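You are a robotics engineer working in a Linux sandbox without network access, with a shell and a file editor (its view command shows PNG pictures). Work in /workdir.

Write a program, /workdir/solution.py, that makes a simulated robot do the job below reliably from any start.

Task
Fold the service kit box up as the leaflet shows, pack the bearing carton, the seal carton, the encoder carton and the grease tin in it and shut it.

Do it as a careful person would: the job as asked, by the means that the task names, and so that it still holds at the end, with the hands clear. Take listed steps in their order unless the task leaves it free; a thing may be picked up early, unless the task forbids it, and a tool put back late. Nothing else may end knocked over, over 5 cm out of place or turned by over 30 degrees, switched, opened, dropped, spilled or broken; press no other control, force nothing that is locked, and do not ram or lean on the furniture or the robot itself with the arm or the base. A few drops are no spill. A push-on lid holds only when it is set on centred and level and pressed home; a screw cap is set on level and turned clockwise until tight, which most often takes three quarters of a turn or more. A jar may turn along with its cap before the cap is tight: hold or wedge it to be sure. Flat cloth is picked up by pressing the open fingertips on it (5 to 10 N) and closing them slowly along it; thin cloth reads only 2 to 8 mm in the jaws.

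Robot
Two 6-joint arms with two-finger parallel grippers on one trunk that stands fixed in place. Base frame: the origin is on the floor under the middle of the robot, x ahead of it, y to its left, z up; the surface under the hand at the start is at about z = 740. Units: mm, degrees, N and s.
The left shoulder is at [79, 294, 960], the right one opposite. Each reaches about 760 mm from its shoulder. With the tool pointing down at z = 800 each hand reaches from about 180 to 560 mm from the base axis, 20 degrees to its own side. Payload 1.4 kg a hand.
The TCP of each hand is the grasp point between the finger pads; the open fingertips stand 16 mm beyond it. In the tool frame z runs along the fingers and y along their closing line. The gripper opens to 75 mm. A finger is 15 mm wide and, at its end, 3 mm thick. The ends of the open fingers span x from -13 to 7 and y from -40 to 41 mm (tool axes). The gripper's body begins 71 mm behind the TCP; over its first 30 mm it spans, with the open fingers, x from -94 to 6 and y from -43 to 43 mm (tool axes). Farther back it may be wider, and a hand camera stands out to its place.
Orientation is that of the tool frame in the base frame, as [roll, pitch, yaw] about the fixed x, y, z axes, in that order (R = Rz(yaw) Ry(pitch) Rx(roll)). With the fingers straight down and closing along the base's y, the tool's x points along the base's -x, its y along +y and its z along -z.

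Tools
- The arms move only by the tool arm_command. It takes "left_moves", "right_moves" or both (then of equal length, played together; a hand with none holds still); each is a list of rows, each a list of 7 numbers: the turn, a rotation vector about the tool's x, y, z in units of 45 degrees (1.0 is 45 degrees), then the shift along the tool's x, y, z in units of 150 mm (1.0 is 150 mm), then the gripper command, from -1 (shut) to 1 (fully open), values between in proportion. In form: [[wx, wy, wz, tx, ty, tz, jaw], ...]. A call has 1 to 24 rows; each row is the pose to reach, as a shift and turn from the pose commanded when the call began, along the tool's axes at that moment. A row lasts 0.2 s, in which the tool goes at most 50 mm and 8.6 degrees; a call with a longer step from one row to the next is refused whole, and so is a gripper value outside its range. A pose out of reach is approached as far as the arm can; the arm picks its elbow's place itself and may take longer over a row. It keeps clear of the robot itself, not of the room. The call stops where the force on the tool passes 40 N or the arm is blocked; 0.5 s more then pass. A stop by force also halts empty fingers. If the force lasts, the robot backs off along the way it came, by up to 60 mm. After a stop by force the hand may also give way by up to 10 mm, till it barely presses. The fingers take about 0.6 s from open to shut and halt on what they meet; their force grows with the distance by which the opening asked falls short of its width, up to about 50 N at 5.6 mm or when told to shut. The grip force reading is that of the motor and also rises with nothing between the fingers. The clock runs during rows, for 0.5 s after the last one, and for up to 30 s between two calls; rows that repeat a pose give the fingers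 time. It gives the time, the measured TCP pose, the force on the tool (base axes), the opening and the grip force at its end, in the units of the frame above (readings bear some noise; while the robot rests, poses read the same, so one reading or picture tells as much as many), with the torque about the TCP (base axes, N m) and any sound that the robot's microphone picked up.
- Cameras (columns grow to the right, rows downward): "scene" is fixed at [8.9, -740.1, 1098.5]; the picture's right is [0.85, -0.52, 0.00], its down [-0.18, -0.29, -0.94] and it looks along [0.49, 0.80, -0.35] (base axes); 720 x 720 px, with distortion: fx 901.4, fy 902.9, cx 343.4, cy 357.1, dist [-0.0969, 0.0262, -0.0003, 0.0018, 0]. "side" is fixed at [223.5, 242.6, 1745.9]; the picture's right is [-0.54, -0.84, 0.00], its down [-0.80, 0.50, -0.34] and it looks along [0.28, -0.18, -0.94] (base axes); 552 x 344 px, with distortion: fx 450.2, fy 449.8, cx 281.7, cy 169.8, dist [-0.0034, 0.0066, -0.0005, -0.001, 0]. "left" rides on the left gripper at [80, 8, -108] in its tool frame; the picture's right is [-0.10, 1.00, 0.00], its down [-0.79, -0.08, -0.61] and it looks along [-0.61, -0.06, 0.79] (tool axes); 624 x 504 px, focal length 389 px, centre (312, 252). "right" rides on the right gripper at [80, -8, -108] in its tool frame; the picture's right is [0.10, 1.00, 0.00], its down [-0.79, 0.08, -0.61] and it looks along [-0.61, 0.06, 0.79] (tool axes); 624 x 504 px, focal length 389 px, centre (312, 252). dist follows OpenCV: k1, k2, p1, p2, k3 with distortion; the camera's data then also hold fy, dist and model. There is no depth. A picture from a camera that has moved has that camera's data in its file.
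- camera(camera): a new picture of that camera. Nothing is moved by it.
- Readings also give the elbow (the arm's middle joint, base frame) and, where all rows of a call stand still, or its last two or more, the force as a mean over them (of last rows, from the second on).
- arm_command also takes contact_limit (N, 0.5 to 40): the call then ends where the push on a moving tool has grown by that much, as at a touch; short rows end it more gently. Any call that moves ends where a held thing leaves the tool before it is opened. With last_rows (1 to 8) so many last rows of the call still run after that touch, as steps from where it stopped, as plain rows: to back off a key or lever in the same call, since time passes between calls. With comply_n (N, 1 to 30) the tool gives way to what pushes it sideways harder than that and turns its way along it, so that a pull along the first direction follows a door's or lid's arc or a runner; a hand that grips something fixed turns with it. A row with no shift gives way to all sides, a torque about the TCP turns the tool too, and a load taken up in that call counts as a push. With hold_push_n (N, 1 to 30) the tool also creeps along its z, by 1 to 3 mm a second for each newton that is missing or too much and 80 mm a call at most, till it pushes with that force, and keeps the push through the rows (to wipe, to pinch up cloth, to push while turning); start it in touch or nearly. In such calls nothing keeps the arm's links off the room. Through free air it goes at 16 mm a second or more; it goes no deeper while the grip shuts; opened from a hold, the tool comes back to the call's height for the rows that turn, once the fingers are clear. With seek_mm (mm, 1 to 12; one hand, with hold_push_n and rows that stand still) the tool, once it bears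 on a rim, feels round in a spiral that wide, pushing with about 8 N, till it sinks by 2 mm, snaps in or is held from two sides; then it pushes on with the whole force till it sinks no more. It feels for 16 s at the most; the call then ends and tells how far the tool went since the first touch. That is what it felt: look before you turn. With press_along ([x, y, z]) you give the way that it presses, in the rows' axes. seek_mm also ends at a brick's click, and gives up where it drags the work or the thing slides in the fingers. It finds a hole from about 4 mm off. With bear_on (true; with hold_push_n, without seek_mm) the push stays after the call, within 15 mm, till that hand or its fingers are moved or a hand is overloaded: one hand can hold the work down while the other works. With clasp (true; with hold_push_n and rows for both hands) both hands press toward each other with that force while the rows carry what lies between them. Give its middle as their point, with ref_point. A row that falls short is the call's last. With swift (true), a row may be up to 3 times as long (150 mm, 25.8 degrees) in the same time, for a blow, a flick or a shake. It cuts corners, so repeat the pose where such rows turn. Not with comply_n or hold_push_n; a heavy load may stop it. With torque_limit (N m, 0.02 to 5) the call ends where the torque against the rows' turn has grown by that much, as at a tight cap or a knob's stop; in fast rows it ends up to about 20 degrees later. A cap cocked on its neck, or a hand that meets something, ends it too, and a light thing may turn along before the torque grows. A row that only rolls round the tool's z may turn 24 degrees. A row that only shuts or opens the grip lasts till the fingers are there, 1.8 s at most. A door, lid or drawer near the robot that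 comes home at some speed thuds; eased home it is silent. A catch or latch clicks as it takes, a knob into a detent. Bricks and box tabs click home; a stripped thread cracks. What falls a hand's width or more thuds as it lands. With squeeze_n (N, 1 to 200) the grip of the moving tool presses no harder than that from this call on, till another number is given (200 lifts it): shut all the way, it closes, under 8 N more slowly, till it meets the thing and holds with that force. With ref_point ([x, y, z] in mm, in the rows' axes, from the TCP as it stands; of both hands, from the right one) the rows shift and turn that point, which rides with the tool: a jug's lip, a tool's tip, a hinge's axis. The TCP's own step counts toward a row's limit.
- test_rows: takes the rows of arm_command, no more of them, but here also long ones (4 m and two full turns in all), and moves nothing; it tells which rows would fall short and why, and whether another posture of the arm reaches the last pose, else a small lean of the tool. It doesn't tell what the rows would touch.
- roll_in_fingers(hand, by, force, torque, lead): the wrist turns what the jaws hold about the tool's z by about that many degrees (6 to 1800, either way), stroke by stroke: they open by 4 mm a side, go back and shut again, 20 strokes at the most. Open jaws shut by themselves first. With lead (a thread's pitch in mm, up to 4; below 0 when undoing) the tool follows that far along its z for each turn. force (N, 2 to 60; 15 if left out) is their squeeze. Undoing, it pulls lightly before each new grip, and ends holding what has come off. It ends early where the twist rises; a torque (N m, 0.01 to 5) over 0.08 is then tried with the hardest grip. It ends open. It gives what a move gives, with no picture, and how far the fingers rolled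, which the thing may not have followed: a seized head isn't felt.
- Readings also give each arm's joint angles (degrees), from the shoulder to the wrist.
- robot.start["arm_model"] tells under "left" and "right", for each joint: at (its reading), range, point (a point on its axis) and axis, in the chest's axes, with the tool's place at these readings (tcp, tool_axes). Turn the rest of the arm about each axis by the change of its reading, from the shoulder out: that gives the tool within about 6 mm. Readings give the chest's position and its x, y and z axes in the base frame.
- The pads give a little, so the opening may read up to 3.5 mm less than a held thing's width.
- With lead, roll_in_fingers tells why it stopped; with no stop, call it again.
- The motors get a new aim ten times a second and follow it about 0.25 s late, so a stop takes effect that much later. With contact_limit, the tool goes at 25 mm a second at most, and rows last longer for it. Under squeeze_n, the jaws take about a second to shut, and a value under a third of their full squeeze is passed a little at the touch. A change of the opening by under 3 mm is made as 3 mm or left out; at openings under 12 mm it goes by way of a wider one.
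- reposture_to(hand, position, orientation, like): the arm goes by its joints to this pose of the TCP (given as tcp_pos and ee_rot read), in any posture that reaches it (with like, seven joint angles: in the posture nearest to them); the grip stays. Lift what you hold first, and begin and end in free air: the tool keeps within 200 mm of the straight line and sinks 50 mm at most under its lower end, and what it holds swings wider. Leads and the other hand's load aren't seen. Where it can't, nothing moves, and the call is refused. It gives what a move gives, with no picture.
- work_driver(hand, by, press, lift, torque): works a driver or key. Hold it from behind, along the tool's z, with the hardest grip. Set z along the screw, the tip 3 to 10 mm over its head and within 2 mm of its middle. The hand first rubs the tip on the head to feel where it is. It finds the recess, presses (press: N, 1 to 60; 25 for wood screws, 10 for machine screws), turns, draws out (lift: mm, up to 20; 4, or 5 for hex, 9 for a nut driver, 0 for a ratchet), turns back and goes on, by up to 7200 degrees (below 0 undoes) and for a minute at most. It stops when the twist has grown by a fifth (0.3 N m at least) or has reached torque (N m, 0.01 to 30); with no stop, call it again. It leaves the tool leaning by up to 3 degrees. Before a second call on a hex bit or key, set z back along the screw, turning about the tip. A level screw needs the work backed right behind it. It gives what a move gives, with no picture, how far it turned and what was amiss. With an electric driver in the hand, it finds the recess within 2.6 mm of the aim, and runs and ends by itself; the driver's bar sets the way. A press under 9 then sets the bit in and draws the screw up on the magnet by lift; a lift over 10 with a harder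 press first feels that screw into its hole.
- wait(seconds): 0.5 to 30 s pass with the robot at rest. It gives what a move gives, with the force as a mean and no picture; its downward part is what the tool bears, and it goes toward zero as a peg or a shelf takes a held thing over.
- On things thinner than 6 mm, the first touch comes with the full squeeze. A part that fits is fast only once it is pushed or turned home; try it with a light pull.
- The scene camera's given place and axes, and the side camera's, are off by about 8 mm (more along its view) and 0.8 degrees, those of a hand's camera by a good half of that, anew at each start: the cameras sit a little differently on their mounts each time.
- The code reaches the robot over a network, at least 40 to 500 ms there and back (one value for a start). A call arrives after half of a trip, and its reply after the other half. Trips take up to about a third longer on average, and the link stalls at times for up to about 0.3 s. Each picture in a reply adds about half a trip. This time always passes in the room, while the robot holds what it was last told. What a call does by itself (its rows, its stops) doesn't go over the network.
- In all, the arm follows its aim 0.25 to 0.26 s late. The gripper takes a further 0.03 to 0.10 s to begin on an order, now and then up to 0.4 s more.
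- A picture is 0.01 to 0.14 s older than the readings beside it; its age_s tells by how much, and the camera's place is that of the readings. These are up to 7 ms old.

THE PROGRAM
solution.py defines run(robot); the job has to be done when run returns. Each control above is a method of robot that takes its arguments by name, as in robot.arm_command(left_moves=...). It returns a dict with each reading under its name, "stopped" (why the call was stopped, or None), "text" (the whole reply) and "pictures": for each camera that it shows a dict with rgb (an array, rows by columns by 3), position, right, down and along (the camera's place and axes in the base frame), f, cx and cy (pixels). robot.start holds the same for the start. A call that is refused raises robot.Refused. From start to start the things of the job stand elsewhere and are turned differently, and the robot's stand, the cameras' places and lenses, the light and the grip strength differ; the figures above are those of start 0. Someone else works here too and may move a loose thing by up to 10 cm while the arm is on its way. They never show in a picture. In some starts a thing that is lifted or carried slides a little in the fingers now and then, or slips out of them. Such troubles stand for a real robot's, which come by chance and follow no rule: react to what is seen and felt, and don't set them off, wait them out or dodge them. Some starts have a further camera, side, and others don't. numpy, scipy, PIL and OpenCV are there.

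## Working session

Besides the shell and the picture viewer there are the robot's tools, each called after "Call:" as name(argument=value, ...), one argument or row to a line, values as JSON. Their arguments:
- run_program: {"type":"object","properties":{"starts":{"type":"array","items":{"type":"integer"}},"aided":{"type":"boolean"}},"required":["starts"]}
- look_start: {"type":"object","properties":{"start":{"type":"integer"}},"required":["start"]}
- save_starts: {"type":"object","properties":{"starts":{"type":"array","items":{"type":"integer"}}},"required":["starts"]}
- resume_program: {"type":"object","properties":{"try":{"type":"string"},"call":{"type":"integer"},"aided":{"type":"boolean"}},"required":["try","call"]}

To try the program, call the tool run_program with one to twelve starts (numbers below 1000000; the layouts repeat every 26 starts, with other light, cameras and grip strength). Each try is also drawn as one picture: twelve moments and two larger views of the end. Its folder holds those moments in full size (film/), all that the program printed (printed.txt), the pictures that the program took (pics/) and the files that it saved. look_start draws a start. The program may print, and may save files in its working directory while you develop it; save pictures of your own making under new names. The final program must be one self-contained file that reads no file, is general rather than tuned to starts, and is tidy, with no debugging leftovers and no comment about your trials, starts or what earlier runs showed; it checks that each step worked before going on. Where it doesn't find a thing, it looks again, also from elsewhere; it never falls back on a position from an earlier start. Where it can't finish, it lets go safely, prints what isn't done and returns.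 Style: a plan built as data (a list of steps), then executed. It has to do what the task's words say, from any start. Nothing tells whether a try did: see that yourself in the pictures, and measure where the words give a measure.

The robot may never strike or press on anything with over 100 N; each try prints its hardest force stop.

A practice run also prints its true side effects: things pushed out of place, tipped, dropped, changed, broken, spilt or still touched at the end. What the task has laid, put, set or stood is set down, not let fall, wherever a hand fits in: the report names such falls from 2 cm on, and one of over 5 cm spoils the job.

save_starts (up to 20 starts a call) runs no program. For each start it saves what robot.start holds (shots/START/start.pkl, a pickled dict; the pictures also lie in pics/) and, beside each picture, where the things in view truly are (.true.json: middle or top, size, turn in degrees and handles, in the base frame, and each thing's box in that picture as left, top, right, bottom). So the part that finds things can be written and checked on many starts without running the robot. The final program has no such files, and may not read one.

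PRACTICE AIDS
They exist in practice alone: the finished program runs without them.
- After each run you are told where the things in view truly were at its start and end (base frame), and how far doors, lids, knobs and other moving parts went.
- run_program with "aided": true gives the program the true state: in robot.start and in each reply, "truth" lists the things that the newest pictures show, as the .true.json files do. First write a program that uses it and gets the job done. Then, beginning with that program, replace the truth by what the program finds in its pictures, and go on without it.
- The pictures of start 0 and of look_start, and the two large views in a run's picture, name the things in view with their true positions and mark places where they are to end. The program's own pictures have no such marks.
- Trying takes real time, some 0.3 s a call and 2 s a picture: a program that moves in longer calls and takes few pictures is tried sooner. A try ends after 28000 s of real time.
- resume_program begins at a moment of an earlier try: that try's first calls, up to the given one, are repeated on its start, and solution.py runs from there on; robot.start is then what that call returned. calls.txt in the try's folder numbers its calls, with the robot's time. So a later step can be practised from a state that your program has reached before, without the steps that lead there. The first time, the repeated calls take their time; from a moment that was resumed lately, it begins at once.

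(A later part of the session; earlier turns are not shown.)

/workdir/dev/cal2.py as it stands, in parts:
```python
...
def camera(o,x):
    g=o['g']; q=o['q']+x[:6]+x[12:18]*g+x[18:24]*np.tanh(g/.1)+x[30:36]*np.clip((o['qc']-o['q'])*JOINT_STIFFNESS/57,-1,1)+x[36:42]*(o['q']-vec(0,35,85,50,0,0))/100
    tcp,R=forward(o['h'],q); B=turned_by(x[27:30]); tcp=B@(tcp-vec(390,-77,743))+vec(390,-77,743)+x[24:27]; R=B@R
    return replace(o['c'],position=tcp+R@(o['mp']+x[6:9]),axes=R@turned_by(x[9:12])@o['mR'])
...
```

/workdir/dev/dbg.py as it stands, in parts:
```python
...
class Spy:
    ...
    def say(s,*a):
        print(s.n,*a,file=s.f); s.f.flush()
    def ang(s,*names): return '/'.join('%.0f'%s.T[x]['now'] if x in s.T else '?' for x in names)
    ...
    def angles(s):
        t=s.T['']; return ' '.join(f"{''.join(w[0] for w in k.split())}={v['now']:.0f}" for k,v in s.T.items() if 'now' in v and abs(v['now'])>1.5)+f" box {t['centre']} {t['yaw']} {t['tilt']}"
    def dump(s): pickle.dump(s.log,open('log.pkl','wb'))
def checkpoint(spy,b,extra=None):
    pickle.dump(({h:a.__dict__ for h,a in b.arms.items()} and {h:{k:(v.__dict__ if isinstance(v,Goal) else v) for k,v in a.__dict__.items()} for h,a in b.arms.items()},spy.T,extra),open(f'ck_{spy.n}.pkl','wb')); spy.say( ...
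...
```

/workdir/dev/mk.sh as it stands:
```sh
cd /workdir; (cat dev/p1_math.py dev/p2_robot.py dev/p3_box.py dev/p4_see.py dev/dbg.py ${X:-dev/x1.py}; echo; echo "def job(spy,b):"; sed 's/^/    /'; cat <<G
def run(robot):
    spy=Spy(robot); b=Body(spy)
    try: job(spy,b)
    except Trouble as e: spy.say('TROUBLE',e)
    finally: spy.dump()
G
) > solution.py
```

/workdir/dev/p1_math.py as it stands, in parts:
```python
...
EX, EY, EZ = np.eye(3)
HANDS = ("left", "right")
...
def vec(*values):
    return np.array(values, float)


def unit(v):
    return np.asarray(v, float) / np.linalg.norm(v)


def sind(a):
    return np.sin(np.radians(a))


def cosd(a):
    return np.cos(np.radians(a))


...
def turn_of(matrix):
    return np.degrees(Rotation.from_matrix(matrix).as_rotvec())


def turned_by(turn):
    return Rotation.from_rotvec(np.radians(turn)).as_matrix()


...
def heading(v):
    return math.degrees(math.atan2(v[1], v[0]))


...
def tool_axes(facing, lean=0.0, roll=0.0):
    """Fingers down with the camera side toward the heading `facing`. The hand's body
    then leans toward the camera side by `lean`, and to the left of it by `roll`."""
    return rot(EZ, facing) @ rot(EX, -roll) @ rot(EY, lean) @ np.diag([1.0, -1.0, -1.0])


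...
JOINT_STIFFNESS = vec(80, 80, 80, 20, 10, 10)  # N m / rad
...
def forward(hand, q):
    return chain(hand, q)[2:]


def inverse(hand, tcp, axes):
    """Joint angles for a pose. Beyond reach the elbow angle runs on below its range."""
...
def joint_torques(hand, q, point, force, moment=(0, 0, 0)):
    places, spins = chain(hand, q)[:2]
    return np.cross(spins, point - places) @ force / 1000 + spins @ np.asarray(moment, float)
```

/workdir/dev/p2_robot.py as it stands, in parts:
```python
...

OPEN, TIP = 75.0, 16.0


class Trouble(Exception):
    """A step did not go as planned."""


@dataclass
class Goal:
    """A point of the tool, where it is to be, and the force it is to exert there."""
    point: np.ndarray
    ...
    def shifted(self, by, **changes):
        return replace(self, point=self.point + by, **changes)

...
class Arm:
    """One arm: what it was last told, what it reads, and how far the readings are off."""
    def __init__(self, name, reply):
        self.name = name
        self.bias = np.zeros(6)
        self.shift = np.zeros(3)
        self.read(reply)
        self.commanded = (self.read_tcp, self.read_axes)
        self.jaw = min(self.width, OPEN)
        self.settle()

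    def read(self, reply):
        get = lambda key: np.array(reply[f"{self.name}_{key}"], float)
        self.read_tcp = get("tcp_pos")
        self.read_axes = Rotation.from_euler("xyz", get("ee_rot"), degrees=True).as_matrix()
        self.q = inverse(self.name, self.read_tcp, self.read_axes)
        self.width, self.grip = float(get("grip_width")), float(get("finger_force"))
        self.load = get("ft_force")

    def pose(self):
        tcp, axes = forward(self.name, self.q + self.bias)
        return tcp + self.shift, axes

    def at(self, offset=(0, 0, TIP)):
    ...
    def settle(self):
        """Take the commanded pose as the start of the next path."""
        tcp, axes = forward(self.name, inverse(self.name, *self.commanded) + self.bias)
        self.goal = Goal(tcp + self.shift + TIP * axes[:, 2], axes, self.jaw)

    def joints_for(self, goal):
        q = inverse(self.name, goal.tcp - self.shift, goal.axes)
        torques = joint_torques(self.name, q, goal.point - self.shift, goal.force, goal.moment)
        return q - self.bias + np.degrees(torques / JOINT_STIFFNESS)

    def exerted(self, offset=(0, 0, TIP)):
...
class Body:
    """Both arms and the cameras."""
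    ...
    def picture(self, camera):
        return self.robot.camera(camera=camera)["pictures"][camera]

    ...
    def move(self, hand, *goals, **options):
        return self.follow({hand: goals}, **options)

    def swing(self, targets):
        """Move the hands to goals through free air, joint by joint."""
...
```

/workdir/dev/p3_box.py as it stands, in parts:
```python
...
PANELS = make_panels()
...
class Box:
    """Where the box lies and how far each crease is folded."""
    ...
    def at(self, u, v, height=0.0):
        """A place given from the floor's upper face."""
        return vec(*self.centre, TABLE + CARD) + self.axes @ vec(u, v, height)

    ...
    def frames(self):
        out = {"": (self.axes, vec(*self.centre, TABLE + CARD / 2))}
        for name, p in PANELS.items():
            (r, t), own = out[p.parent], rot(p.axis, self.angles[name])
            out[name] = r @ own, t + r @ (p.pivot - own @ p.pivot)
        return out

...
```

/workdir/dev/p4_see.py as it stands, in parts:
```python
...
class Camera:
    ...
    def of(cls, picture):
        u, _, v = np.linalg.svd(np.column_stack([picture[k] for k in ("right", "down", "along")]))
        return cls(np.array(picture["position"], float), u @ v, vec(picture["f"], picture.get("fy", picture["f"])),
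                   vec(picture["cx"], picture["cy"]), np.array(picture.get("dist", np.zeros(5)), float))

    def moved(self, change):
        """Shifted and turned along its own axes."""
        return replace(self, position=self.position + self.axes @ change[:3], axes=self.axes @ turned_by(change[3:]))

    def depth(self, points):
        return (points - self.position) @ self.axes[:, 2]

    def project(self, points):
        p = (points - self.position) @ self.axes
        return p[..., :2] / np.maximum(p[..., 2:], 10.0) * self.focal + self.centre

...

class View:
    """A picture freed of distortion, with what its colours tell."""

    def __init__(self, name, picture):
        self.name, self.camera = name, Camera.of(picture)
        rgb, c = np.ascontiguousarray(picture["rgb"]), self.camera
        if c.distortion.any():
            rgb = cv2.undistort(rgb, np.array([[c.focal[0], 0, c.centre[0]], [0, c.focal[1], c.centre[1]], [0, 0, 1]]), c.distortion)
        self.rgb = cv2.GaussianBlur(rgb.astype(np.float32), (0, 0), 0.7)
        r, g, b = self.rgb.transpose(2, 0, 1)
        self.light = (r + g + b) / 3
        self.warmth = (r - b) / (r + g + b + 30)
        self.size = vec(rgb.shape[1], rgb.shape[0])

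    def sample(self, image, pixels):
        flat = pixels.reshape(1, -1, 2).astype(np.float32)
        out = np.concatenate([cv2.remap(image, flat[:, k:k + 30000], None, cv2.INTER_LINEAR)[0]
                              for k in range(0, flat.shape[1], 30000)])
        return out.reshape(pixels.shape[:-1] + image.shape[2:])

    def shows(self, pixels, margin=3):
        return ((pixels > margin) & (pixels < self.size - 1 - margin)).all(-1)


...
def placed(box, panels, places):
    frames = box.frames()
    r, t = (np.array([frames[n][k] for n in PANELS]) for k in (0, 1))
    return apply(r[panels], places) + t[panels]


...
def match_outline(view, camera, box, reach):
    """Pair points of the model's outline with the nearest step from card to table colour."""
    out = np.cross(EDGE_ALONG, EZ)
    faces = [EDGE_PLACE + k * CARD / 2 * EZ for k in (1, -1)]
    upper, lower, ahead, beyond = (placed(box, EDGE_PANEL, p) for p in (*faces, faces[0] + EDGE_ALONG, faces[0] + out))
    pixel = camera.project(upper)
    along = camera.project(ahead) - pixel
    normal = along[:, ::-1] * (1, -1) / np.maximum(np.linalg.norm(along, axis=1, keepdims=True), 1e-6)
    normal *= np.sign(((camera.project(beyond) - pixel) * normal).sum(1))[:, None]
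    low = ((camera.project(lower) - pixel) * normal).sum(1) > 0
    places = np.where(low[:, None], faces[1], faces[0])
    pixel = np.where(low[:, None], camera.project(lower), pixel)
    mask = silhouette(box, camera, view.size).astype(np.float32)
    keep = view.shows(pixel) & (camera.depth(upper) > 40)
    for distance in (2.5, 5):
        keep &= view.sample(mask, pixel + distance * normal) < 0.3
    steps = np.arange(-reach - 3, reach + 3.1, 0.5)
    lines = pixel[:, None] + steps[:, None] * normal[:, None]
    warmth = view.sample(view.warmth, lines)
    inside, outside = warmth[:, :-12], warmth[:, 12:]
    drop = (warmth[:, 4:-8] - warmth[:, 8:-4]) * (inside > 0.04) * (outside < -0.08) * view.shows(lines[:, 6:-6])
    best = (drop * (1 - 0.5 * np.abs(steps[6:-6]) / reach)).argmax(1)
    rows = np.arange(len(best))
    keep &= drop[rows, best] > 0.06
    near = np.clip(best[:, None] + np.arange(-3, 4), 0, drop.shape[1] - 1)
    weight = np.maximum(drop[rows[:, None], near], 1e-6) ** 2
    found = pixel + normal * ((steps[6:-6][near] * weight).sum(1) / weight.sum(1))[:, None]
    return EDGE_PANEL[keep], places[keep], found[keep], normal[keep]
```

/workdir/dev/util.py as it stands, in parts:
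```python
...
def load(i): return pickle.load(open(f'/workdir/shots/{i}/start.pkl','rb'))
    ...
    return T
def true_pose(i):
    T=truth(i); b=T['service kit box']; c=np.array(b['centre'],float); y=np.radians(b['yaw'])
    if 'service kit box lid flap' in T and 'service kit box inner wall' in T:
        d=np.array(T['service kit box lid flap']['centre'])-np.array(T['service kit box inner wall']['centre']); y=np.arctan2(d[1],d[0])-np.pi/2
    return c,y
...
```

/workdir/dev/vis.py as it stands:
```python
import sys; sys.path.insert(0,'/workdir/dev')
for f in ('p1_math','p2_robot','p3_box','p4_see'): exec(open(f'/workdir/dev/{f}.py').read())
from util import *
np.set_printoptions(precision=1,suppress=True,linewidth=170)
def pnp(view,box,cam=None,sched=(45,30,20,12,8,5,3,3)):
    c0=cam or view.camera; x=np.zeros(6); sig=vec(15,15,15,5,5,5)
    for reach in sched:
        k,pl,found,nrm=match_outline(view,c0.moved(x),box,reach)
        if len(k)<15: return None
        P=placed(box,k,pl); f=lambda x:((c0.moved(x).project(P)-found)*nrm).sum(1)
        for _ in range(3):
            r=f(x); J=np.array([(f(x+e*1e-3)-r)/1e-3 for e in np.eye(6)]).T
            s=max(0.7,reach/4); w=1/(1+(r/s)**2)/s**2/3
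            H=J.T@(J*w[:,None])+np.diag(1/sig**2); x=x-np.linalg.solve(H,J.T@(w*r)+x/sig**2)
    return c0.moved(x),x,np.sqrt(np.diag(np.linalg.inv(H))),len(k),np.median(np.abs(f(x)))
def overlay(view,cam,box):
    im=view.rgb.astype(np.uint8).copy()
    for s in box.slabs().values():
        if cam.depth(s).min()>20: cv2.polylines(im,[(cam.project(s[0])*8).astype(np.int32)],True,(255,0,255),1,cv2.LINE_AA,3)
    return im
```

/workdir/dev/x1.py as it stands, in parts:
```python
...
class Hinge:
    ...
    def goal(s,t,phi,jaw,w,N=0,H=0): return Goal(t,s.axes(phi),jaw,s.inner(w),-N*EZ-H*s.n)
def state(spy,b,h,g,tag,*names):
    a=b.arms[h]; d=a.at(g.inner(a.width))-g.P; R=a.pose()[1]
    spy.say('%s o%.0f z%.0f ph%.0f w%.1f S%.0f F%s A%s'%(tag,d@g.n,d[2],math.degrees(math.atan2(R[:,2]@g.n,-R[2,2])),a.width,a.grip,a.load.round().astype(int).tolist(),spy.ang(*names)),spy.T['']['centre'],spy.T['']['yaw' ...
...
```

```bash
cd /workdir; python - <<'E'
s=open('/workdir/dev/p2_robot.py').read()
s=s.replace('''        self.bias = np.zeros(6)
        self.shift = np.zeros(3)
''','''        self.error = np.zeros(12)
''')
s=s.replace('''        tcp, axes = forward(self.name, self.q + self.bias)
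        return tcp + self.shift, axes
''','''        return true_pose(self.name, self.q, self.error)
''')
s=s.replace('''        tcp, axes = forward(self.name, inverse(self.name, *self.commanded) + self.bias)
        self.goal = Goal(tcp + self.shift + TIP * axes[:, 2], axes, self.jaw)
''','''        tcp, axes = true_pose(self.name, inverse(self.name, *self.commanded), self.error)
        self.goal = Goal(tcp + TIP * axes[:, 2], axes, self.jaw)
''')
s=s.replace('''        q = inverse(self.name, goal.tcp - self.shift, goal.axes)
        torques = joint_torques(self.name, q, goal.point - self.shift, goal.force, goal.moment)
        return q - self.bias + np.degrees(torques / JOINT_STIFFNESS)
''','''        back = turned_by(-self.error[9:])
        tcp, point = ((p - WORK_MIDDLE - self.error[6:9]) @ back.T + WORK_MIDDLE for p in (goal.tcp, goal.point))
        q = inverse(self.name, tcp, back @ goal.axes)
        torques = joint_torques(self.name, q, point, goal.force, goal.moment)
        return q - self.error[:6] + np.degrees(torques / JOINT_STIFFNESS)
''')
s=s.replace('''OPEN, TIP = 75.0, 16.0
''','''OPEN, TIP = 75.0, 16.0
WORK_MIDDLE = vec(400, 0, 750)


def true_pose(hand, q, error):
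    """The TCP's pose, given the errors of the six readings and of the arm's mount."""
    tcp, axes = forward(hand, q + error[:6])
    tilt = turned_by(error[9:12])
    return (tcp - WORK_MIDDLE) @ tilt.T + WORK_MIDDLE + error[6:9], tilt @ axes
''')
open('/workdir/dev/p2_robot.py','w').write(s)
s=open('/workdir/dev/p4_see.py').read()
a=s.index('class View:'); b=s.index('    def sample(')
s=s[:a]+'''CARD_TINT, TABLE_TINT, GREY_TINT = vec(0.43, 0.12), vec(-0.35, 0.04), vec(0.04, 0.02)


def tints(rgb):
    """Red against blue, and green against both: neither depends on the brightness."""
    r, g, b = np.log(rgb + 8).transpose(2, 0, 1)
    return np.dstack([r - b, 2 * g - r - b])


def colour_cast(tint):
    """The camera's cast, and the share of the picture that bears it out."""
    tint = tint[::3, ::3].reshape(-1, 2)
    casts = np.arange(-0.33, 0.33, 0.01)[:, None]
    card, table, grey = (np.abs(tint[:, 0] - t[0] - casts) < 0.04 for t in (CARD_TINT, TABLE_TINT, GREY_TINT))
    k = (card.mean(1) ** 0.25 + table.mean(1) ** 0.25 + 0.5 * grey.mean(1) ** 0.25).argmax()
    offsets = np.vstack([tint[card[k]] - CARD_TINT, tint[table[k]] - TABLE_TINT, np.zeros(2)])
    return np.median(offsets, 0), min(card[k].mean(), table[k].mean())


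class View:
    """A picture freed of distortion. Its warmth is 1 on card, -1 on the table and 0 on grey."""

    def __init__(self, name, picture, casts):
        self.name, self.camera = name, Camera.of(picture)
        rgb, c = np.ascontiguousarray(picture["rgb"]), self.camera
        if c.distortion.any():
            rgb = cv2.undistort(rgb, np.array([[c.focal[0], 0, c.centre[0]], [0, c.focal[1], c.centre[1]], [0, 0, 1]]), c.distortion)
        self.rgb = cv2.GaussianBlur(rgb.astype(np.float32), (0, 0), 0.7)
        tint = tints(self.rgb)
        casts[name] = max(casts.get(name, (0, -1)), colour_cast(tint), key=lambda cast: cast[1])
        self.tint = (tint - casts[name][0]).astype(np.float32)
        self.light = np.log(self.rgb.mean(2) + 8)
        self.warmth = (self.tint[..., 0] - GREY_TINT[0]) / (CARD_TINT[0] - GREY_TINT[0])
        self.warmth = self.warmth.astype(np.float32)
        self.size = vec(rgb.shape[1], rgb.shape[0])

'''+s[b:]
s=s.replace("(inside > 0.04) * (outside < -0.08)","(inside > 0.4) * (outside < -0.5)").replace("drop[rows, best] > 0.06","drop[rows, best] > 0.45")
s+='''

def fingertips(view, expected):
    """The tips of the open fingers, where they stand out against card or table."""
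    found = []
    for x, y in expected.astype(int):
        window = np.s_[y - 36:y + 70, x - 40:x + 40]
        finger = (np.abs(view.warmth[window]) < 0.55).astype(np.uint8)
        finger = cv2.morphologyEx(finger, cv2.MORPH_OPEN, np.ones((5, 5)))
        labels = cv2.connectedComponents(finger)[1]
        finger = labels == np.bincount(labels[-1], weights=finger[-1]).argmax()
        widths = finger.sum(1)
        top = (widths > 0).argmax()
        if 3 < top < 68 and 10 <= widths[top + 8] <= 21 and 22 <= widths[top + 24] <= 38:
            found.append(vec(x - 40 + np.nonzero(finger[top:top + 4])[1].mean(), y - 36 + top))
    return np.array(found) if len(found) == 2 else None
'''
open('/workdir/dev/p4_see.py','w').write(s)
E
sed -i 's/^def true_pose(i)/def box_truth(i)/' dev/util.py
cat > /tmp/a.py <<'E'
exec(open('/workdir/dev/vis.py').read())
import pickle
for run in ('022_start17','022_start43'):
  data,T=pickle.load(open(f'/workdir/runs/{run}/cal.pkl','rb')); casts={}
  for h in HANDS:
    F=[]
    for d in data:
        if d['h']!=h: continue
        v=View(h,d['pic'],casts); tcp,R=forward(h,d['q']); e=v.camera.project(np.array([tcp+R@vec(6,s*39,16) for s in(-1,1)]))
        f=fingertips(v,e)
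        if f is not None: F.append((f-e).ravel())
    print(h,casts[h],len(F),np.median(F,0),np.std(F,0))
D={h:[] for h in HANDS}
for i in range(26):
    s=load(i); casts={}
    for h in HANDS:
        a=Arm(h,s); v=View(h,s['pictures'][h],casts); tcp,R=a.pose(); e=v.camera.project(np.array([tcp+R@vec(6,k*39,16) for k in(-1,1)])); f=fingertips(v,e)
        if f is not None: D[h].append((f-e).ravel())
        if i==0: print(R.T@(v.camera.position-tcp),(R.T@v.camera.axes).round(4).tolist())
for h in HANDS: print(len(D[h]),np.mean(D[h],0),np.std(D[h],0))
E
python /tmp/a.py
```

```text
left (array([-0., -0.]), np.float64(0.22948145604395603)) 15 [-1.9 12.1  1.7 12.7] [1.  0.5 0.8 0.7]
right (array([-0., -0.]), np.float64(0.2513450091575092)) 21 [-13.8  -2.3  -6.8  -2.1] [0.6 0.9 0.8 1. ]
left (array([0.2, 0. ]), np.float64(0.2247596153846154)) 11 [11.9  6.5  3.2  5.9] [0.8 1.  0.3 1.1]
right (array([0.1, 0. ]), np.float64(0.26945970695970695)) 20 [-3.9 10.8 -2.8 12.2] [0.9 1.2 1.2 1.3]
[  79.7    7.6 -108. ] [[-0.0961, -0.7874, -0.6089], [0.9954, -0.076, -0.0588], [-0.0, -0.6118, 0.791]]
[  79.7   -8.3 -108.1] [[0.0986, -0.7867, -0.6094], [0.9951, 0.0781, 0.0602], [0.0002, -0.6123, 0.7906]]
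25 [-2.2  4.7  0.8  4.6] [8.4 7.6 8.7 8.3]
24 [-1.9  4.2  0.8  4.5] [10.6  7.5  8.2  7.2]
```

```bash
cd /workdir; cat > dev/p5_belief.py <<'E'


# ------------------------------------------------------------------ belief
# One Kalman filter holds the errors of the arms and cameras, the box's place and its folds.

BLOCK = {"left": np.s_[0:18], "right": np.s_[18:36], "scene": np.s_[36:42], "side": np.s_[42:48],
         "blur": np.s_[48:54], "place": np.s_[54:57], "folds": np.s_[57:57 + len(PANELS)]}
FOLD = {name: 57 + k for k, name in enumerate(PANELS)}
ARM_DOUBT = vec(1, 1.5, 1.5, 2.5, 2.5, 2, 6, 6, 5, 0.7, 0.9, 0.4, 3.5, 3.5, 4.5, 0.4, 0.4, 0.4)
CAMERA_DOUBT = vec(6, 6, 9, 0.6, 0.6, 0.6)
PICTURE_DOUBT = vec(0.3, 0.3, 0.3, 0.1, 0.1, 0.1)
FINGER_APEX = np.array([[4.1, -39.5, TIP], [4.1, 39.5, TIP]])


def carried_by():
    """For each pair of panels, whether the first turns with the second's crease."""
    names = list(PANELS)
    table = np.zeros((len(names), len(names)))
    for k, name in enumerate(names):
        while name != "floor":
            table[k, names.index(name)] = 1
            name = PANELS[name].parent
    return table


CARRIED_BY = carried_by()


class Belief:
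    def __init__(self, body):
        self.body, self.casts, self.mounts, self.seen_at = body, {}, {}, {}
        self.x = np.zeros(BLOCK["folds"].stop)
        self.cov = np.diag(np.r_[ARM_DOUBT, ARM_DOUBT, CAMERA_DOUBT, CAMERA_DOUBT, PICTURE_DOUBT,
                                 30, 30, 10, np.full(len(PANELS), 0.2)] ** 2)
        for h, arm in body.arms.items():
            c = Camera.of(body.robot.start["pictures"][h])
            self.mounts[h] = arm.read_axes.T @ (c.position - arm.read_tcp), arm.read_axes.T @ c.axes
            self.seen_at[h] = arm.q

    @property
    def box(self):
        return self.box_of(self.x)

    @staticmethod
    def box_of(x):
        return Box(x[54:56].copy(), x[56], dict(zip(PANELS, x[BLOCK["folds"]])))

    def assume(self, index, value, doubt):
        self.x[index] = value
        self.cov[index, :] = self.cov[:, index] = 0
        index = np.arange(len(self.x))[index]
        self.cov[index, index] = np.square(doubt)

    def loosen(self, index, doubt):
        index = np.arange(len(self.x))[index]
        self.cov[index, index] += np.square(doubt)

    def view(self, name, picture=None):
        view = View(name, picture or self.body.picture(name), self.casts)
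        if name in HANDS:
            place, axes = self.mounts[name]
            tool = view.camera.axes @ axes.T
            view.q = inverse(name, view.camera.position - tool @ place, tool)
            view.width = self.body.arms[name].width
        return view

    def camera(self, view, x=None):
        x = self.x if x is None else x
        error, camera = x[BLOCK[view.name]], view.camera
        if view.name in HANDS:
            (tcp, tool), (place, axes) = true_pose(view.name, view.q, error), self.mounts[view.name]
            camera = replace(camera, position=tcp + tool @ place, axes=tool @ axes)
        return camera.moved(error[-6:])

    def drift(self, view):
        """What the error model leaves out grows with the way that the joints have gone."""
        if view.name in HANDS:
            way = np.sqrt(np.abs(view.q - self.seen_at[view.name]) / 30)
            self.loosen(BLOCK[view.name], np.r_[way * (0.05, 0.08, 0.08, 0.15, 0.15, 0.1), np.zeros(12)])
            self.seen_at[view.name] = view.q

    def learn_mount(self, view):
        """Place a hand's camera by where it sees the open fingertips."""
        place, axes = self.mounts[view.name]
        camera = replace(view.camera, position=place, axes=axes)
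        found = fingertips(view, camera.project(FINGER_APEX)) if view.width > OPEN - 1 else None
        if found is None:
            return False
        mount = np.arange(len(self.x))[BLOCK[view.name]][-6:]
        tips = lambda change: camera.moved(change).project(FINGER_APEX).ravel()
        slope = np.zeros((4, len(self.x)))
        slope[:, mount] = np.transpose([tips(self.x[mount] + e) - tips(self.x[mount]) for e in np.eye(6)])
        gain = self.cov @ slope.T @ np.linalg.inv(slope @ self.cov @ slope.T + 1.5 ** 2 * np.eye(4))
        self.x = self.x + gain @ (found.ravel() - tips(self.x[mount]))
        self.cov = self.cov - gain @ slope @ self.cov
        return True

    def slopes(self, view, x, panels, places, normals):
        """Pixels of points on the box, and how they move along their normals with the state."""
        box, steady = self.box_of(x), self.camera(view, x)
        camera, points = steady.moved(x[BLOCK["blur"]]), placed(box, panels, places)
        pixels = camera.project(points)
        local = np.column_stack([normals * camera.focal, -(normals * (pixels - camera.centre)).sum(1)])
        pull = local @ camera.axes.T / np.maximum(camera.depth(points), 10)[:, None]
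        about = lambda centre: np.radians(np.cross(points - centre, pull))
        by_camera = -np.hstack([pull, about(camera.position)])
        slope = np.zeros((len(points), len(x)))
        for k in range(len(x))[BLOCK[view.name]]:
            other = self.camera(view, x + 0.01 * (np.arange(len(x)) == k))
            slope[:, k] = by_camera @ np.r_[other.position - steady.position, turn_of(other.axes @ steady.axes.T)] / 0.01
        slope[:, BLOCK["blur"]] = np.hstack([by_camera[:, :3] @ camera.axes, by_camera[:, 3:] @ camera.axes])
        slope[:, BLOCK["place"]] = np.column_stack([pull[:, :2], about(box.at(0, 0))[:, 2]])
        for k, (name, (r, t)) in enumerate(list(box.frames().items())[1:]):
            slope[:, FOLD[name]] = about(r @ PANELS[name].pivot + t) @ r @ PANELS[name].axis * CARRIED_BY[panels, k]
        return pixels, slope

    def fit(self, view, reaches=(24, 16, 10, 6, 4, 3)):
        """Draw the model onto the picture's edges. Returns the share of them that agree."""
        self.drift(view)
        self.assume(BLOCK["blur"], 0, PICTURE_DOUBT)
        prior, x = np.linalg.inv(self.cov), self.x.copy()
        for reach in reaches:
            camera = self.camera(view, x).moved(x[BLOCK["blur"]])
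            panels, places, found, normals = match_outline(view, camera, self.box_of(x), reach)
            if len(found) < 12:
                return 0.0
            for _ in range(2):
                pixels, slope = self.slopes(view, x, panels, places, normals)
                miss, scale = ((pixels - found) * normals).sum(1), max(0.7, reach / 4)
                weight = 1 / (scale ** 2 + miss ** 2) / 4
                information = prior + slope.T @ (slope * weight[:, None])
                x = x - np.linalg.solve(information, slope.T @ (weight * miss) + prior @ (x - self.x))
        self.x, self.cov = x, np.linalg.inv(information)
        for h, arm in self.body.arms.items():
            arm.error = x[BLOCK[h]][:12].copy()
        return float((np.abs(miss) < 1.5).mean())
E
sed -i "s/('p1_math','p2_robot','p3_box','p4_see')/('p1_math','p2_robot','p3_box','p4_see','p5_belief')/" dev/vis.py; sed -i 's#dev/p4_see.py#dev/p4_see.py dev/p5_belief.py#' dev/mk.sh
cat > dev/cal3.py <<'E'
exec(open('/workdir/dev/vis.py').read())
import pickle,time
class R: pass
for run,st in (('022_start17',17),('022_start43',17)):
    data,T=pickle.load(open(f'/workdir/runs/{run}/cal.pkl','rb')); r=R(); r.start=load(st); b=Body(r); B=Belief(b)
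    B.assume(BLOCK['place'],(390.5,-76.6,-.2),(.3,.3,.1)); t0=time.time(); E=[]
    for d in data:
        h=d['h']; v=B.view(h,d['pic']); m=B.learn_mount(v); p0=true_pose(h,v.q,B.x[BLOCK[h]]); s=B.fit(v); p1=true_pose(h,v.q,B.x[BLOCK[h]])
        E.append(np.r_[p1[0]-p0[0],turn_of(p1[1]@p0[1].T),s])
    E=np.array(E); print(E[[0,1,2,3,4,26,27,28,29,30]]); print(np.sqrt((np.r_[E[5:26],E[31:]]**2).mean(0)).round(2).tolist(),time.time()-t0)
    print(B.x[:18],'\n',B.x[18:36],B.x[54:57]); pickle.dump((B.x,B.cov),open(f'/workdir/tmp/belief_{run[-2:]}.pkl','wb'))
E
OMP_NUM_THREADS=1 python dev/cal3.py
```

```text
[[-0.1  5.6  6.1  0.9 -1.4 -1.1  1. ]
 [ 2.2  0.7 -4.6  0.6 -0.1 -0.2  1. ]
 [-1.6  0.5  0.9  0.5  0.2 -0.   1. ]
 [ 0.1  0.7 -0.1 -0.1  0.1  0.1  1. ]
 [ 1.8 -0.3 -0.4  0.3 -0.2  0.   1. ]
 [ 1.3  6.2 -6.3  3.7  0.1 -1.1  1. ]
 [ 0.8  1.9 -1.2  0.4 -0.1 -0.1  1. ]
 [ 1.  -0.7 -0.5 -0.  -0.  -0.   1. ]
 [-0.   0.3 -0.7  0.1  0.2 -0.   1. ]
 [ 0.2  0.5 -0.9  0.1  0.3 -0.2  1. ]]
[0.57, 0.55, 0.45, 0.13, 0.12, 0.09, 0.98] 13.22215747833252
[-0.5  0.5 -0.2  2.4 -2.8  1.5  9.6 -4.4 -0.4 -0.2 -0.6 -0.2 -0.3 -2.7  0.4  0.1  0.2 -0.2] 
 [-0.2  1.   0.  -1.9 -1.1  0.9 -4.5 -1.9  5.9 -0.2 -1.1 -0.2  4.   1.2  2.7 -0.4 -0.1  0.1] [390.5 -76.6  -0.2]
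[[-1.6  5.5 -0.5  0.5 -1.  -1.2  1. ]
 [-0.6 -1.1 -1.  -0.2  0.1  0.   1. ]
 [-0.1  0.4 -0.2 -0.2  0.1 -0.   1. ]
 [ 2.  -0.3 -1.1  0.5 -0.3 -0.   0.9]
 [-0.6 -1.  -0.4  0.2  0.2  0.1  0.9]
 [-2.  10.   0.8  3.4 -0.4 -1.1  1. ]
 [ 0.8  1.3 -0.6  0.5 -0.1 -0.1  1. ]
 [ 1.  -0.2 -0.8  0.  -0.  -0.   1. ]
 [-0.1  0.1 -0.4  0.   0.1 -0.   1. ]
 [ 0.2  0.6 -1.1  0.2  0.3 -0.2  1. ]]
[0.6, 0.66, 0.4, 0.14, 0.11, 0.1, 0.98] 10.940194845199585
[-0.5  0.6 -0.3  2.5 -2.7  1.3  9.6 -4.4  0.5 -0.2 -0.7 -0.2 -3.9 -0.7 -8.5 -0.4  0.3  0.4] 
 [-0.2  0.7  0.1 -1.8 -1.1  1.1 -4.3 -1.7  5.2 -0.3 -1.  -0.1  0.7 -1.3 -1.1  0.5  0.3 -0.2] [390.5 -76.6  -0.2]
```

```bash
cd /workdir; cat > dev/x2.py <<'E'


TRUE={'side-':'left side','side+':'right side','front ear-':'left front ear','front ear+':'right front ear','back ear-':'left back ear','back ear+':'right back ear','front':'front wall','top':'wall top','inner':'inner wall','back':'back wall','lid':'lid','wing-':'left lid wing','wing+':'right lid wing','flap':'lid flap'}
def calibrate(b):
    x,cov=pickle.load(open('/workdir/tmp/belief_17.pkl','rb'))
    for h,a in b.arms.items(): a.error=x[BLOCK[h]][:12].copy(); a.settle()
def tbox(spy):
    t=spy.T['']; y=t['yaw']
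    return Box(vec(*t['centre'][:2])+(-.3,.2),y,{n:spy.T.get(TRUE.get(n),{'now':0})['now'] for n in PANELS})
def snap(spy,b,*cams):
    for c in cams:
        p=b.picture(c); pickle.dump((c,p,dict(spy.T),{h:(a.q,a.width) for h,a in b.arms.items()}),open(f'snap_{spy.n}.pkl','wb'))
    spy.say('snap',spy.angles())
class Crease:
    """A crease whose parent lies flat; `cam` tells the camera's side."""
    def __init__(s,box,name,along,cam,lean):
        r,t=box.frames()[PANELS[name].parent]; ax=r@PANELS[name].axis; s.n=np.cross(ax,EZ); s.n[2]=0; s.n=unit(s.n)
        s.n*=np.sign(s.n@(r@(PANELS[name].outline.mean(0)-PANELS[name].pivot)))
        s.P=r@(PANELS[name].pivot+np.abs(PANELS[name].axis)*along)+t; s.P[2]=743; s.cam=cam; s.lean=lean; s.facing=heading(s.n)+90*cam
    def axes(s,phi): return tool_axes(s.facing,s.lean,s.cam*phi)
    def inner(s,w): return vec(6 if s.lean>5 else -5 if s.lean<-5 else 0,-s.cam*w/2,TIP)
    def goal(s,t,phi,jaw,w,N=0,H=0): return Goal(t,s.axes(phi),jaw,s.inner(w),-N*EZ-H*s.n)
def defl(a): return '%.0fmm %.0f°'%(np.linalg.norm(a.commanded[0]-a.read_tcp),np.linalg.norm(turn_of(a.commanded[1].T@a.read_axes)))
def state(spy,b,h,g,tag,names):
    a=b.arms[h]; d=a.at(g.inner(a.width))-g.P; R=a.pose()[1]
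    spy.say('%s o%.0f z%.0f ph%.0f w%.1f S%.0f F%s A%s'%(tag,d@g.n,d[2],math.degrees(math.atan2(R[:,2]@g.n,-R[2,2])),a.width,a.grip,a.load.round().astype(int).tolist(),spy.ang(*[TRUE[n] for n in names])),defl(a),spy.T['']['centre'],spy.T['']['yaw'])
def aim(b,h,goal,rounds=2):
    """Go to a goal, then take out what the joints' friction leaves."""
    a=b.arms[h]; g=goal; b.move(h,g,step=15)
    for _ in range(rounds):
        miss=goal.point-a.at(goal.offset); tw=turn_of(goal.axes@a.pose()[1].T)
        if np.linalg.norm(miss)<1.2: break
        g=g.shifted(miss*.8,axes=turned_by(tw*.6)@g.axes); b.move(h,g)
    return g.point-goal.point
def stroke(spy,b,h,g,names,th,L=53,top=45,N=22,S=17,first=False,limit=137,creep=10):
    a=b.arms[h]; E=L*cosd(th)+1.5*sind(th); h0=L*sind(th)
    d=min(75-E-6,L*.8); t=g.P-d*g.n; hi=(h0+25)*EZ; p0=0
    if first: b.swing({h:g.goal(t+hi+50*EZ,p0,75,75)})
    b.move(h,g.goal(t+hi,p0,75,75)); k=aim(b,h,g.goal(t+max(8,h0+5)*EZ,p0,75,75)); state(spy,b,h,g,'hover',names); k[2]=0
    p0=-1.2 if th<8 else 1
    b.move(h,g.goal(t+k,p0,75,75),g.goal(t+k,p0,75,75,8),step=6,hold=1); t=a.at(g.inner(75)); t[2]=743; d=(g.P-t)@g.n; state(spy,b,h,g,'down',names)
    wend=max(0,d*sind(180-limit)/sind(180-limit+top)-2)
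    b.move(h,g.goal(t+k,p0,wend,E+d,10),hold=4,squeeze_n=4); w=a.width; state(spy,b,h,g,'touch',names)
    b.move(h,g.goal(t,p0,wend,w,N,2),step=10,hold=1,squeeze_n=11)
    b.move(h,a.goal,hold=1,squeeze_n=S); state(spy,b,h,g,'S',names)
    for ph in np.linspace(0,top,4)[1:]:
        s=(h0+d*sind(ph))/L; w=max(wend,L*np.sqrt(max(0,1-s*s))+d*cosd(ph))
        ok=b.move(h,g.goal(t,ph,wend,w,N*(1-ph/200),2),turn=3.5,hold=1); state(spy,b,h,g,'  roll',names)
        if not ok: break
    if ok: b.move(h,a.goal,hold=creep); state(spy,b,h,g,'  hold',names)
    w=a.width; t=a.at(g.inner(w))
    b.move(h,*[g.goal(t,x,min(75,w+y),min(75,w+y),5) for x,y in zip(np.linspace(ph,1,9)[1:],np.linspace(10,90,8))],g.goal(t+8*EZ+8*g.n,0,75,75))
    b.move(h,g.goal(t+80*EZ+8*g.n,0,75,75)); snap(spy,b,h,'scene')
def fold(spy,b,h,name,along,cam,lean,goal=70,names=None,n=4,**k):
    names=names or [name]
    for i in range(n):
        box=tbox(spy); th=sum(box.angles[x] for x in names)
        if th>=goal: return
        stroke(spy,b,h,Crease(box,name,along,cam,lean),names,th,first=i==0,creep=35 if th>38 else 8,**k)
def park(b,h): b.swing({h:Goal(vec(330,400 if h=='left' else -400,930),tool_axes(180),75)})
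E
X=dev/x2.py bash dev/mk.sh <<'E'
calibrate(b); park(b,'left')
fold(spy,b,'right','side+',-5,-1,15); checkpoint(spy,b)
fold(spy,b,'right','side-',-5,1,15); checkpoint(spy,b)
E
```

```text
(no output)
```

Call:
run_program(
  starts=[17],
  aided=true,
)

```text
start 17: the program ran to its end; ended at 184 s after 124 calls; force stops 0; side effects: none; picture: runs/023_start17/film.png
truly, at the start (base frame, mm): service kit box middle [391.0, -77.0, 741.0], turned 0.0 degrees; bearing carton middle [302.0, -438.0, 748.0], turned 109.0 degrees; service kit box inside top [391.0, -75.0, 743.0], turned 0.0 degrees; seal carton middle [438.0, -441.0, 748.0], turned -105.0 degrees; encoder carton middle [551.0, 367.0, 749.0], turned 67.0 degrees; grease tin middle [265.0, 311.0, 749.0], turned 45.0 degrees; service kit box left back ear middle [273.0, 31.0, 741.0], turned to 0.0 degrees (shut 90.0, open 0.0); service kit box left lid wing middle [284.0, 138.0, 741.0], turned to 0.0 degrees (shut 90.0, open 0.0); service kit box back wall middle [391.0, 31.0, 741.0], turned to -0.0 degrees (shut 90.0, open 0.0); service kit box left side middle [272.0, -76.0, 741.0], turned to 0.0 degrees (shut 90.0, open 0.0); service kit box lid middle [391.0, 134.0, 741.0], turned to 0.0 degrees (shut 90.0, open 0.0); service kit box left front ear middle [272.0, -184.0, 741.0], turned to -0.0 degrees (shut 90.0, open 0.0); service kit box front wall middle [390.0, -185.0, 741.0], turned to -0.0 degrees (shut 90.0, open 0.0); service kit box wall top middle [390.0, -215.0, 741.0], turned to -0.0 degrees (shut 90.0, open 0.0); service kit box inner wall middle [390.0, -244.0, 741.0], turned to -0.0 degrees (shut 90.0, open 0.0); service kit box lid flap middle [391.0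, 233.0, 741.0], turned to 0.0 degrees (shut 90.0, open 0.0)
truly, at the end (base frame, mm): service kit box middle [362.0, -77.0, 741.0], turned -3.0 degrees; bearing carton middle [302.0, -438.0, 748.0], turned 109.0 degrees; service kit box inside top [362.0, -75.0, 743.0], turned -3.0 degrees; seal carton middle [438.0, -441.0, 748.0], turned -105.0 degrees; encoder carton middle [551.0, 367.0, 749.0], turned 67.0 degrees; grease tin middle [265.0, 311.0, 749.0], turned 45.0 degrees; service kit box left side middle [250.0, -71.0, 759.0], turned to 40.4 degrees (shut 90.0, open 0.0); service kit box left front ear middle [244.0, -178.0, 759.0], turned to 0.1 degrees (shut 90.0, open 0.0); service kit box left back ear middle [256.0, 37.0, 759.0], turned to 0.3 degrees (shut 90.0, open 0.0); service kit box front wall middle [356.0, -185.0, 742.0], turned to 0.1 degrees (shut 90.0, open 0.0); service kit box back wall middle [367.0, 31.0, 741.0], turned to -0.0 degrees (shut 90.0, open 0.0); service kit box wall top middle [354.0, -215.0, 742.0], turned to -0.0 degrees (shut 90.0, open 0.0); service kit box inner wall middle [352.0, -244.0, 742.0], turned to -0.0 degrees (shut 90.0, open 0.0); service kit box left lid wing middle [266.0, 143.0, 742.0], turned to 0.3 degrees (shut 90.0, open 0.0); service kit box lid flap middle [378.0, 232.0, 742.0], turned to 0.0 degrees (shut 90.0, open 0.0); service kit box right side middle [477.0, -83.0, 754.0], turned to 27.7 degrees (shut 90.0, open 0.0)
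truly, parts that move: service kit box left back ear turns from 90 (shut) to 0 (open) degrees: 0 at the start, 0 to 0.3 on the way, 0.3 at the end; service kit box left lid wing turns from 90 (shut) to 0 (open) degrees: 0 at the start, 0 to 0.3 on the way, 0.3 at the end; service kit box back wall turns from 90 (shut) to 0 (open) degrees: -0 at the start, -0 to 0.1 on the way, -0 at the end; service kit box left side turns from 90 (shut) to 0 (open) degrees: 0 at the start, 0 to 84.3 on the way, 40.4 at the end; service kit box lid turns from 90 (shut) to 0 (open) degrees: 0 at the start, -0.1 to 0 on the way, 0 at the end; service kit box left front ear turns from 90 (shut) to 0 (open) degrees: -0 at the start, -0 to 0.1 on the way, 0.1 at the end; service kit box front wall turns from 90 (shut) to 0 (open) degrees: -0 at the start, -0 to 0.3 on the way, 0.1 at the end; service kit box wall top turns from 90 (shut) to 0 (open) degrees: -0 at the start, -0 to -0 on the way, -0 at the end
```

```bash
cd /workdir; cat runs/023_*/trace.txt | sed 's/\.0\b//g' | cut -c1-130
```

```text
6 hover o-16 z7 ph0 w74.9 S0 F[-1, 0, 1] A0 0mm 0° [391, -77, 741] 0
7 down o-17 z-1 ph-1 w74.9 S0 F[-2, -1, 7] A0 27mm 3° [391, -77, 741] 0
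8 touch o-2 z-1 ph-0 w49.6 S3 F[-3, -1, 9] A2 37mm 4° [387, -76, 741] 0
10 S o-3 z-3 ph1 w45.1 S13 F[4, 1, 20] A3 92mm 13° [386, -76, 741] -1
11   roll o-0 z-2 ph15 w28.2 S0 F[-2, -1, 20] A0 92mm 14° [387, -76, 741] 0
12   roll o1 z-3 ph29 w9.3 S0 F[-1, -2, 14] A0 94mm 17° [388, -76, 742] 0
13   roll o-10 z-3 ph43 w9.3 S0 F[2, 0, 9] A0 88mm 16° [382, -75, 741] -1
14   hold o-10 z-2 ph43 w9 S0 F[3, 0, 10] A0 88mm 16° [382, -75, 741] -1
18 snap  box [382, -74, 741] -1 0
21 hover o-16 z8 ph0 w74.6 S0 F[3, 1, 0] A0 4mm 1° [382, -74, 741] -1
22 down o-18 z-1 ph-1 w74.6 S0 F[3, 1, 8] A0 26mm 2° [382, -74, 741] -1
23 touch o-16 z-1 ph-1 w68.5 S5 F[2, 2, 10] A1 34mm 4° [382, -74, 741] -1
25 S o-14 z-3 ph-1 w62.7 S15 F[2, 1, 21] A1 83mm 10° [381, -74, 741] -1
26   roll o-7 z-2 ph15 w53.8 S8 F[0, -3, 17] A20 96mm 15° [381, -74, 741] -1
27   roll o-0 z-3 ph29 w13.1 S0 F[1, -2, 12] A4 93mm 16° [383, -74, 741] -1
28   roll o-8 z-2 ph43 w9.6 S0 F[4, 0, 8] A4 87mm 16° [375, -74, 741] -2
29   hold o-8 z-2 ph43 w9.6 S0 F[3, 0, 9] A4 87mm 16° [375, -74, 741] -2
33 snap rs=4 box [375, -73, 741] -2 0
36 hover o-17 z8 ph0 w74.9 S0 F[-4, -3, -1] A4 3mm 1° [375, -73, 741] -2
37 down o-18 z-1 ph-1 w74.9 S0 F[-1, 0, 7] A4 26mm 3° [375, -73, 741] -2
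38 touch o-18 z-1 ph-1 w70.1 S4 F[3, 0, 9] A4 33mm 4° [375, -73, 741] -2
40 S o-13 z-3 ph-1 w61.4 S14 F[2, 0, 21] A5 81mm 10° [374, -73, 741] -2
41   roll o-9 z-2 ph15 w55 S9 F[1, -1, 19] A23 94mm 15° [374, -73, 741] -2
42   roll o-3 z-2 ph31 w48.6 S15 F[2, -2, 14] A38 105mm 18° [374, -73, 741] -2
43    ! stopped in row 6 (right hand): the arm was blocked (hand on something outside); the commanded pose is now the measured one
43   roll o5 z12 ph49 w35.8 S0 F[1, 0, -1] A23 0mm 0° [371, -72, 741] -2
47 snap rs=23 box [371, -72, 741] -2 0
51 hover o-22 z21 ph-1 w74.6 S0 F[-4, -1, 0] A23 13mm 3° [371, -72, 741] -2
52 down o-20 z-1 ph-1 w74.6 S0 F[1, 0, 9] A23 24mm 2° [371, -72, 741] -2
53 touch o-19 z-1 ph-1 w66.6 S6 F[3, 1, 12] A24 31mm 3° [372, -72, 741] -2
55 S o-16 z-4 ph1 w58.9 S12 F[4, 2, 22] A26 80mm 10° [371, -72, 741] -2
56   roll o-10 z-4 ph15 w49 S5 F[2, -2, 23] A43 92mm 14° [370, -71, 741] -2
57    ! stopped in row 5 (right hand): the arm was blocked (hand on something outside); the commanded pose is now the measured one
57   roll o5 z5 ph34 w41.6 S4 F[0, -2, 4] A62 0mm 0° [375, -71, 741] -3
61 snap rs=28 box [368, -70, 741] -3 0
61 CHECKPOINT 61
66 hover o-15 z7 ph1 w74.9 S0 F[0, 0, 0] A1 10mm 3° [368, -70, 741] -3
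67 down o-10 z-2 ph2 w74.9 S0 F[2, 2, 6] A1 14mm 2° [368, -70, 741] -3
68 touch o-6 z-2 ph1 w54.1 S0 F[2, 3, 5] A-0 21mm 4° [365, -70, 741] -3
70 S o18 z-2 ph1 w8.6 S0 F[2, 2, 16] A-0 45mm 8° [363, -70, 741] -4
71   roll o19 z-1 ph15 w3.8 S0 F[2, 3, 9] A0 27mm 5° [362, -71, 741] -4
72   roll o18 z-0 ph31 w3.5 S0 F[-2, 2, 8] A0 28mm 6° [362, -71, 741] -4
73   roll o17 z1 ph46 w3.5 S0 F[-3, 2, 7] A0 37mm 8° [363, -71, 741] -4
74   hold o17 z1 ph46 w3.5 S0 F[-3, 2, 6] A0 37mm 8° [363, -71, 741] -4
75    ! right hand out of reach, approached as far as the arm can: row 9 (row 9: the arm would meet the robot's body; short by 4 m
75    ! stopped in row 9 (right hand): the arm was blocked (hand on something outside); the commanded pose is now the measured one
78 snap rs=28 box [361, -73, 741] -4 0
82 hover o-15 z7 ph0 w74.9 S0 F[0, 1, 0] A0 1mm 0° [361, -73, 741] -4
83 down o-14 z-2 ph-1 w74.9 S0 F[0, -1, 7] A0 19mm 3° [361, -73, 741] -4
84 touch o-12 z-2 ph-1 w65.9 S4 F[0, 1, 8] A0 25mm 4° [361, -73, 741] -4
86 S o-8 z-3 ph-0 w61.1 S15 F[-3, 2, 20] A1 47mm 8° [361, -73, 741] -4
87   roll o-4 z-1 ph16 w55 S8 F[-4, 1, 14] A19 33mm 4° [361, -73, 741] -4
88   roll o3 z-1 ph28 w9.3 S0 F[-3, -1, 11] A3 24mm 4° [359, -73, 741] -4
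89   roll o3 z1 ph44 w7.4 S0 F[-4, 1, 6] A3 31mm 6° [359, -73, 741] -4
90   hold o2 z1 ph44 w7.4 S0 F[-2, 1, 7] A3 31mm 6° [359, -73, 741] -4
94 snap ls=3 rs=28 box [359, -74, 741] -4 0
97 hover o-16 z8 ph-0 w74.2 S0 F[-1, -2, 1] A3 2mm 0° [359, -74, 741] -4
98 down o-12 z-2 ph-1 w74.2 S0 F[2, -1, 7] A3 18mm 4° [359, -74, 741] -4
99 touch o-11 z-2 ph-1 w66.2 S5 F[-2, 1, 8] A3 25mm 5° [358, -73, 741] -4
101 S o-8 z-3 ph-1 w61.8 S13 F[-1, 1, 18] A4 47mm 8° [358, -73, 741] -4
102   roll o-5 z-1 ph15 w57 S8 F[-2, 2, 16] A22 32mm 4° [358, -73, 741] -4
103   roll o2 z-1 ph31 w48 S14 F[-4, 2, 13] A35 38mm 7° [360, -74, 741] -4
104   roll o2 z3 ph47 w45.1 S11 F[-8, 1, 11] A52 50mm 10° [360, -74, 741] -4
105   hold o6 z8 ph47 w38.1 S14 F[3, 6, 11] A53 53mm 11° [360, -74, 741] -4
106    ! stopped in row 10 (right hand): the arm was blocked (hand on something outside); the commanded pose is now the measured o
109 snap ls=23 rs=28 box [357, -75, 741] -4 0
112 hover o-19 z26 ph0 w74.6 S0 F[2, 4, -2] A23 2mm 0° [357, -75, 741] -4
113 down o-14 z-2 ph2 w74.6 S0 F[0, 1, 7] A23 15mm 3° [357, -75, 741] -4
114 touch o-12 z-2 ph1 w63.4 S3 F[1, 1, 6] A24 23mm 4° [356, -75, 741] -4
116 S o-4 z-2 ph2 w53.8 S11 F[-4, -3, 20] A25 42mm 7° [357, -75, 741] -4
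117   roll o0 z-1 ph16 w47 S13 F[-4, 1, 16] A40 31mm 5° [358, -75, 741] -4
118   roll o-0 z-0 ph32 w46.1 S15 F[-4, 3, 14] A55 40mm 7° [358, -75, 741] -4
119   roll o1 z10 ph47 w34.2 S12 F[5, 4, 13] A78 55mm 10° [358, -75, 741] -4
120   hold o0 z17 ph47 w26.9 S14 F[2, 2, 17] A84 57mm 10° [358, -75, 741] -4
121    ! right hand out of reach, approached as far as the arm can: row 10 (row 10: the arm would meet the robot's body; short by 
124 snap ls=40 rs=28 box [362, -77, 741] -3 0
124 CHECKPOINT 124
```

```bash
cd /workdir; sed -n '41,44p;56,58p;105,107p' runs/023_*/calls.txt | cut -c1-200; python - <<'E'
import pickle,glob
L=pickle.load(open(glob.glob('/workdir/runs/023_*')[0]+'/log.pkl','rb'))
for n,name,r,p in L:
    if n in (42,43,56,57,75,106): print(n,[l for l in r['text'].split('\n') if l.startswith(('stopped','right_joint','right_wrist','time','right hand'))])
E
grep -h blocked runs/*/printed.txt runs/*/trace.txt | sed 's/.*blocked/blocked/' | cut -c1-50| sort | uniq -c
```

```text
41 64.3 s arm_command
42 65.9 s arm_command
43 68.6 s arm_command
44 71.4 s arm_command
56 85.9 s arm_command
57 88.0 s arm_command
58 90.7 s arm_command
105 157.1 s arm_command
106 159.6 s arm_command
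107 160.8 s arm_command
42 ['time: 65.9', 'right_wrist_torque: [0.01, 0.34, 0.06]', 'right_joint angles: [33.7, 39.7, 0.0, 111.8, -4.3, 94.2, -60.3]']
43 ['time: 68.6', 'right_wrist_torque: [0.01, -0.18, 0.02]', 'right_joint angles: [37.5, 39.4, 0.0, 126.2, -33.9, 104.0, -62.7]', 'stopped in row 6 (right hand): the arm was blocked (hand on something outside); the commanded pose is now the measured one']
56 ['time: 85.9', 'right_wrist_torque: [-0.09, 0.62, 0.25]', 'right_joint angles: [31.0, 45.0, 0.0, 95.1, 20.9, 85.8, -59.0]']
57 ['time: 88.0', 'right_wrist_torque: [0.14, -0.11, 0.06]', 'right_joint angles: [34.6, 39.1, 0.0, 112.9, -6.6, 96.1, -59.2]', 'stopped in row 5 (right hand): the arm was blocked (hand on something outside); the commanded pose is now the measured one']
75 ['time: 115.9', 'right_wrist_torque: [0.01, -0.07, -0.02]', 'right_joint angles: [46.1, 25.8, 0.0, 126.0, 27.4, 68.7, -41.0]', "right hand out of reach, approached as far as the arm can: row 9 (row 9: the arm would meet the robot's body; short by 4.0 mm and 4.0 degrees)", 'stopped in row 9 (right hand): the arm was blocked (hand on something outside); the commanded pose is now the measured one']
106 ['time: 159.6', 'right_wrist_torque: [-0.01, -0.03, 0.0]', 'right_joint angles: [49.4, 22.9, 0.0, 130.0, 21.1, 75.7, -35.9]', 'stopped in row 10 (right hand): the arm was blocked (hand on something outside); the commanded pose is now the measured one']
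     10 blocked (hand on something outside); the commanded
```

```bash
cd /workdir; X=dev/x2.py bash dev/mk.sh <<'E'
calibrate(b); park(b,'left'); a=b.arms['right']
for tag,p,ax in (('up near',(380,-320),tool_axes(-90)),('up far',(540,-260),tool_axes(-90)),('in far',(520,-120),tool_axes(-90,15,-40)),('in near',(330,-120),tool_axes(-90,15,40)),('J5',(400,-100),tool_axes(-150,0,40))):
    g=Goal(vec(*p,741),ax,0); b.swing({'right':g.shifted(60*EZ)}); b.move('right',g)
    for mode in ('slow','fast'):
        last=''
        for N in (np.arange(6,38,3) if mode=='slow' else (12,0,20,0,26,0,32,0)):
            q0=a.q; ok=b.move('right',replace(g,force=-N*EZ),step=8 if mode=='slow' else 30,hold=1)
            if not ok: spy.say(tag,mode,'stop at',N,'last',last); break
            if N: last='%s F%s dq%s'%(defl(a),a.load.round(),(inverse('right',*a.commanded)-a.q).round())
        else: spy.say(tag,mode,'ok',last)
        b.move('right',g)
    b.move('right',g.shifted(60*EZ))
E
```

```text
(no output)
```

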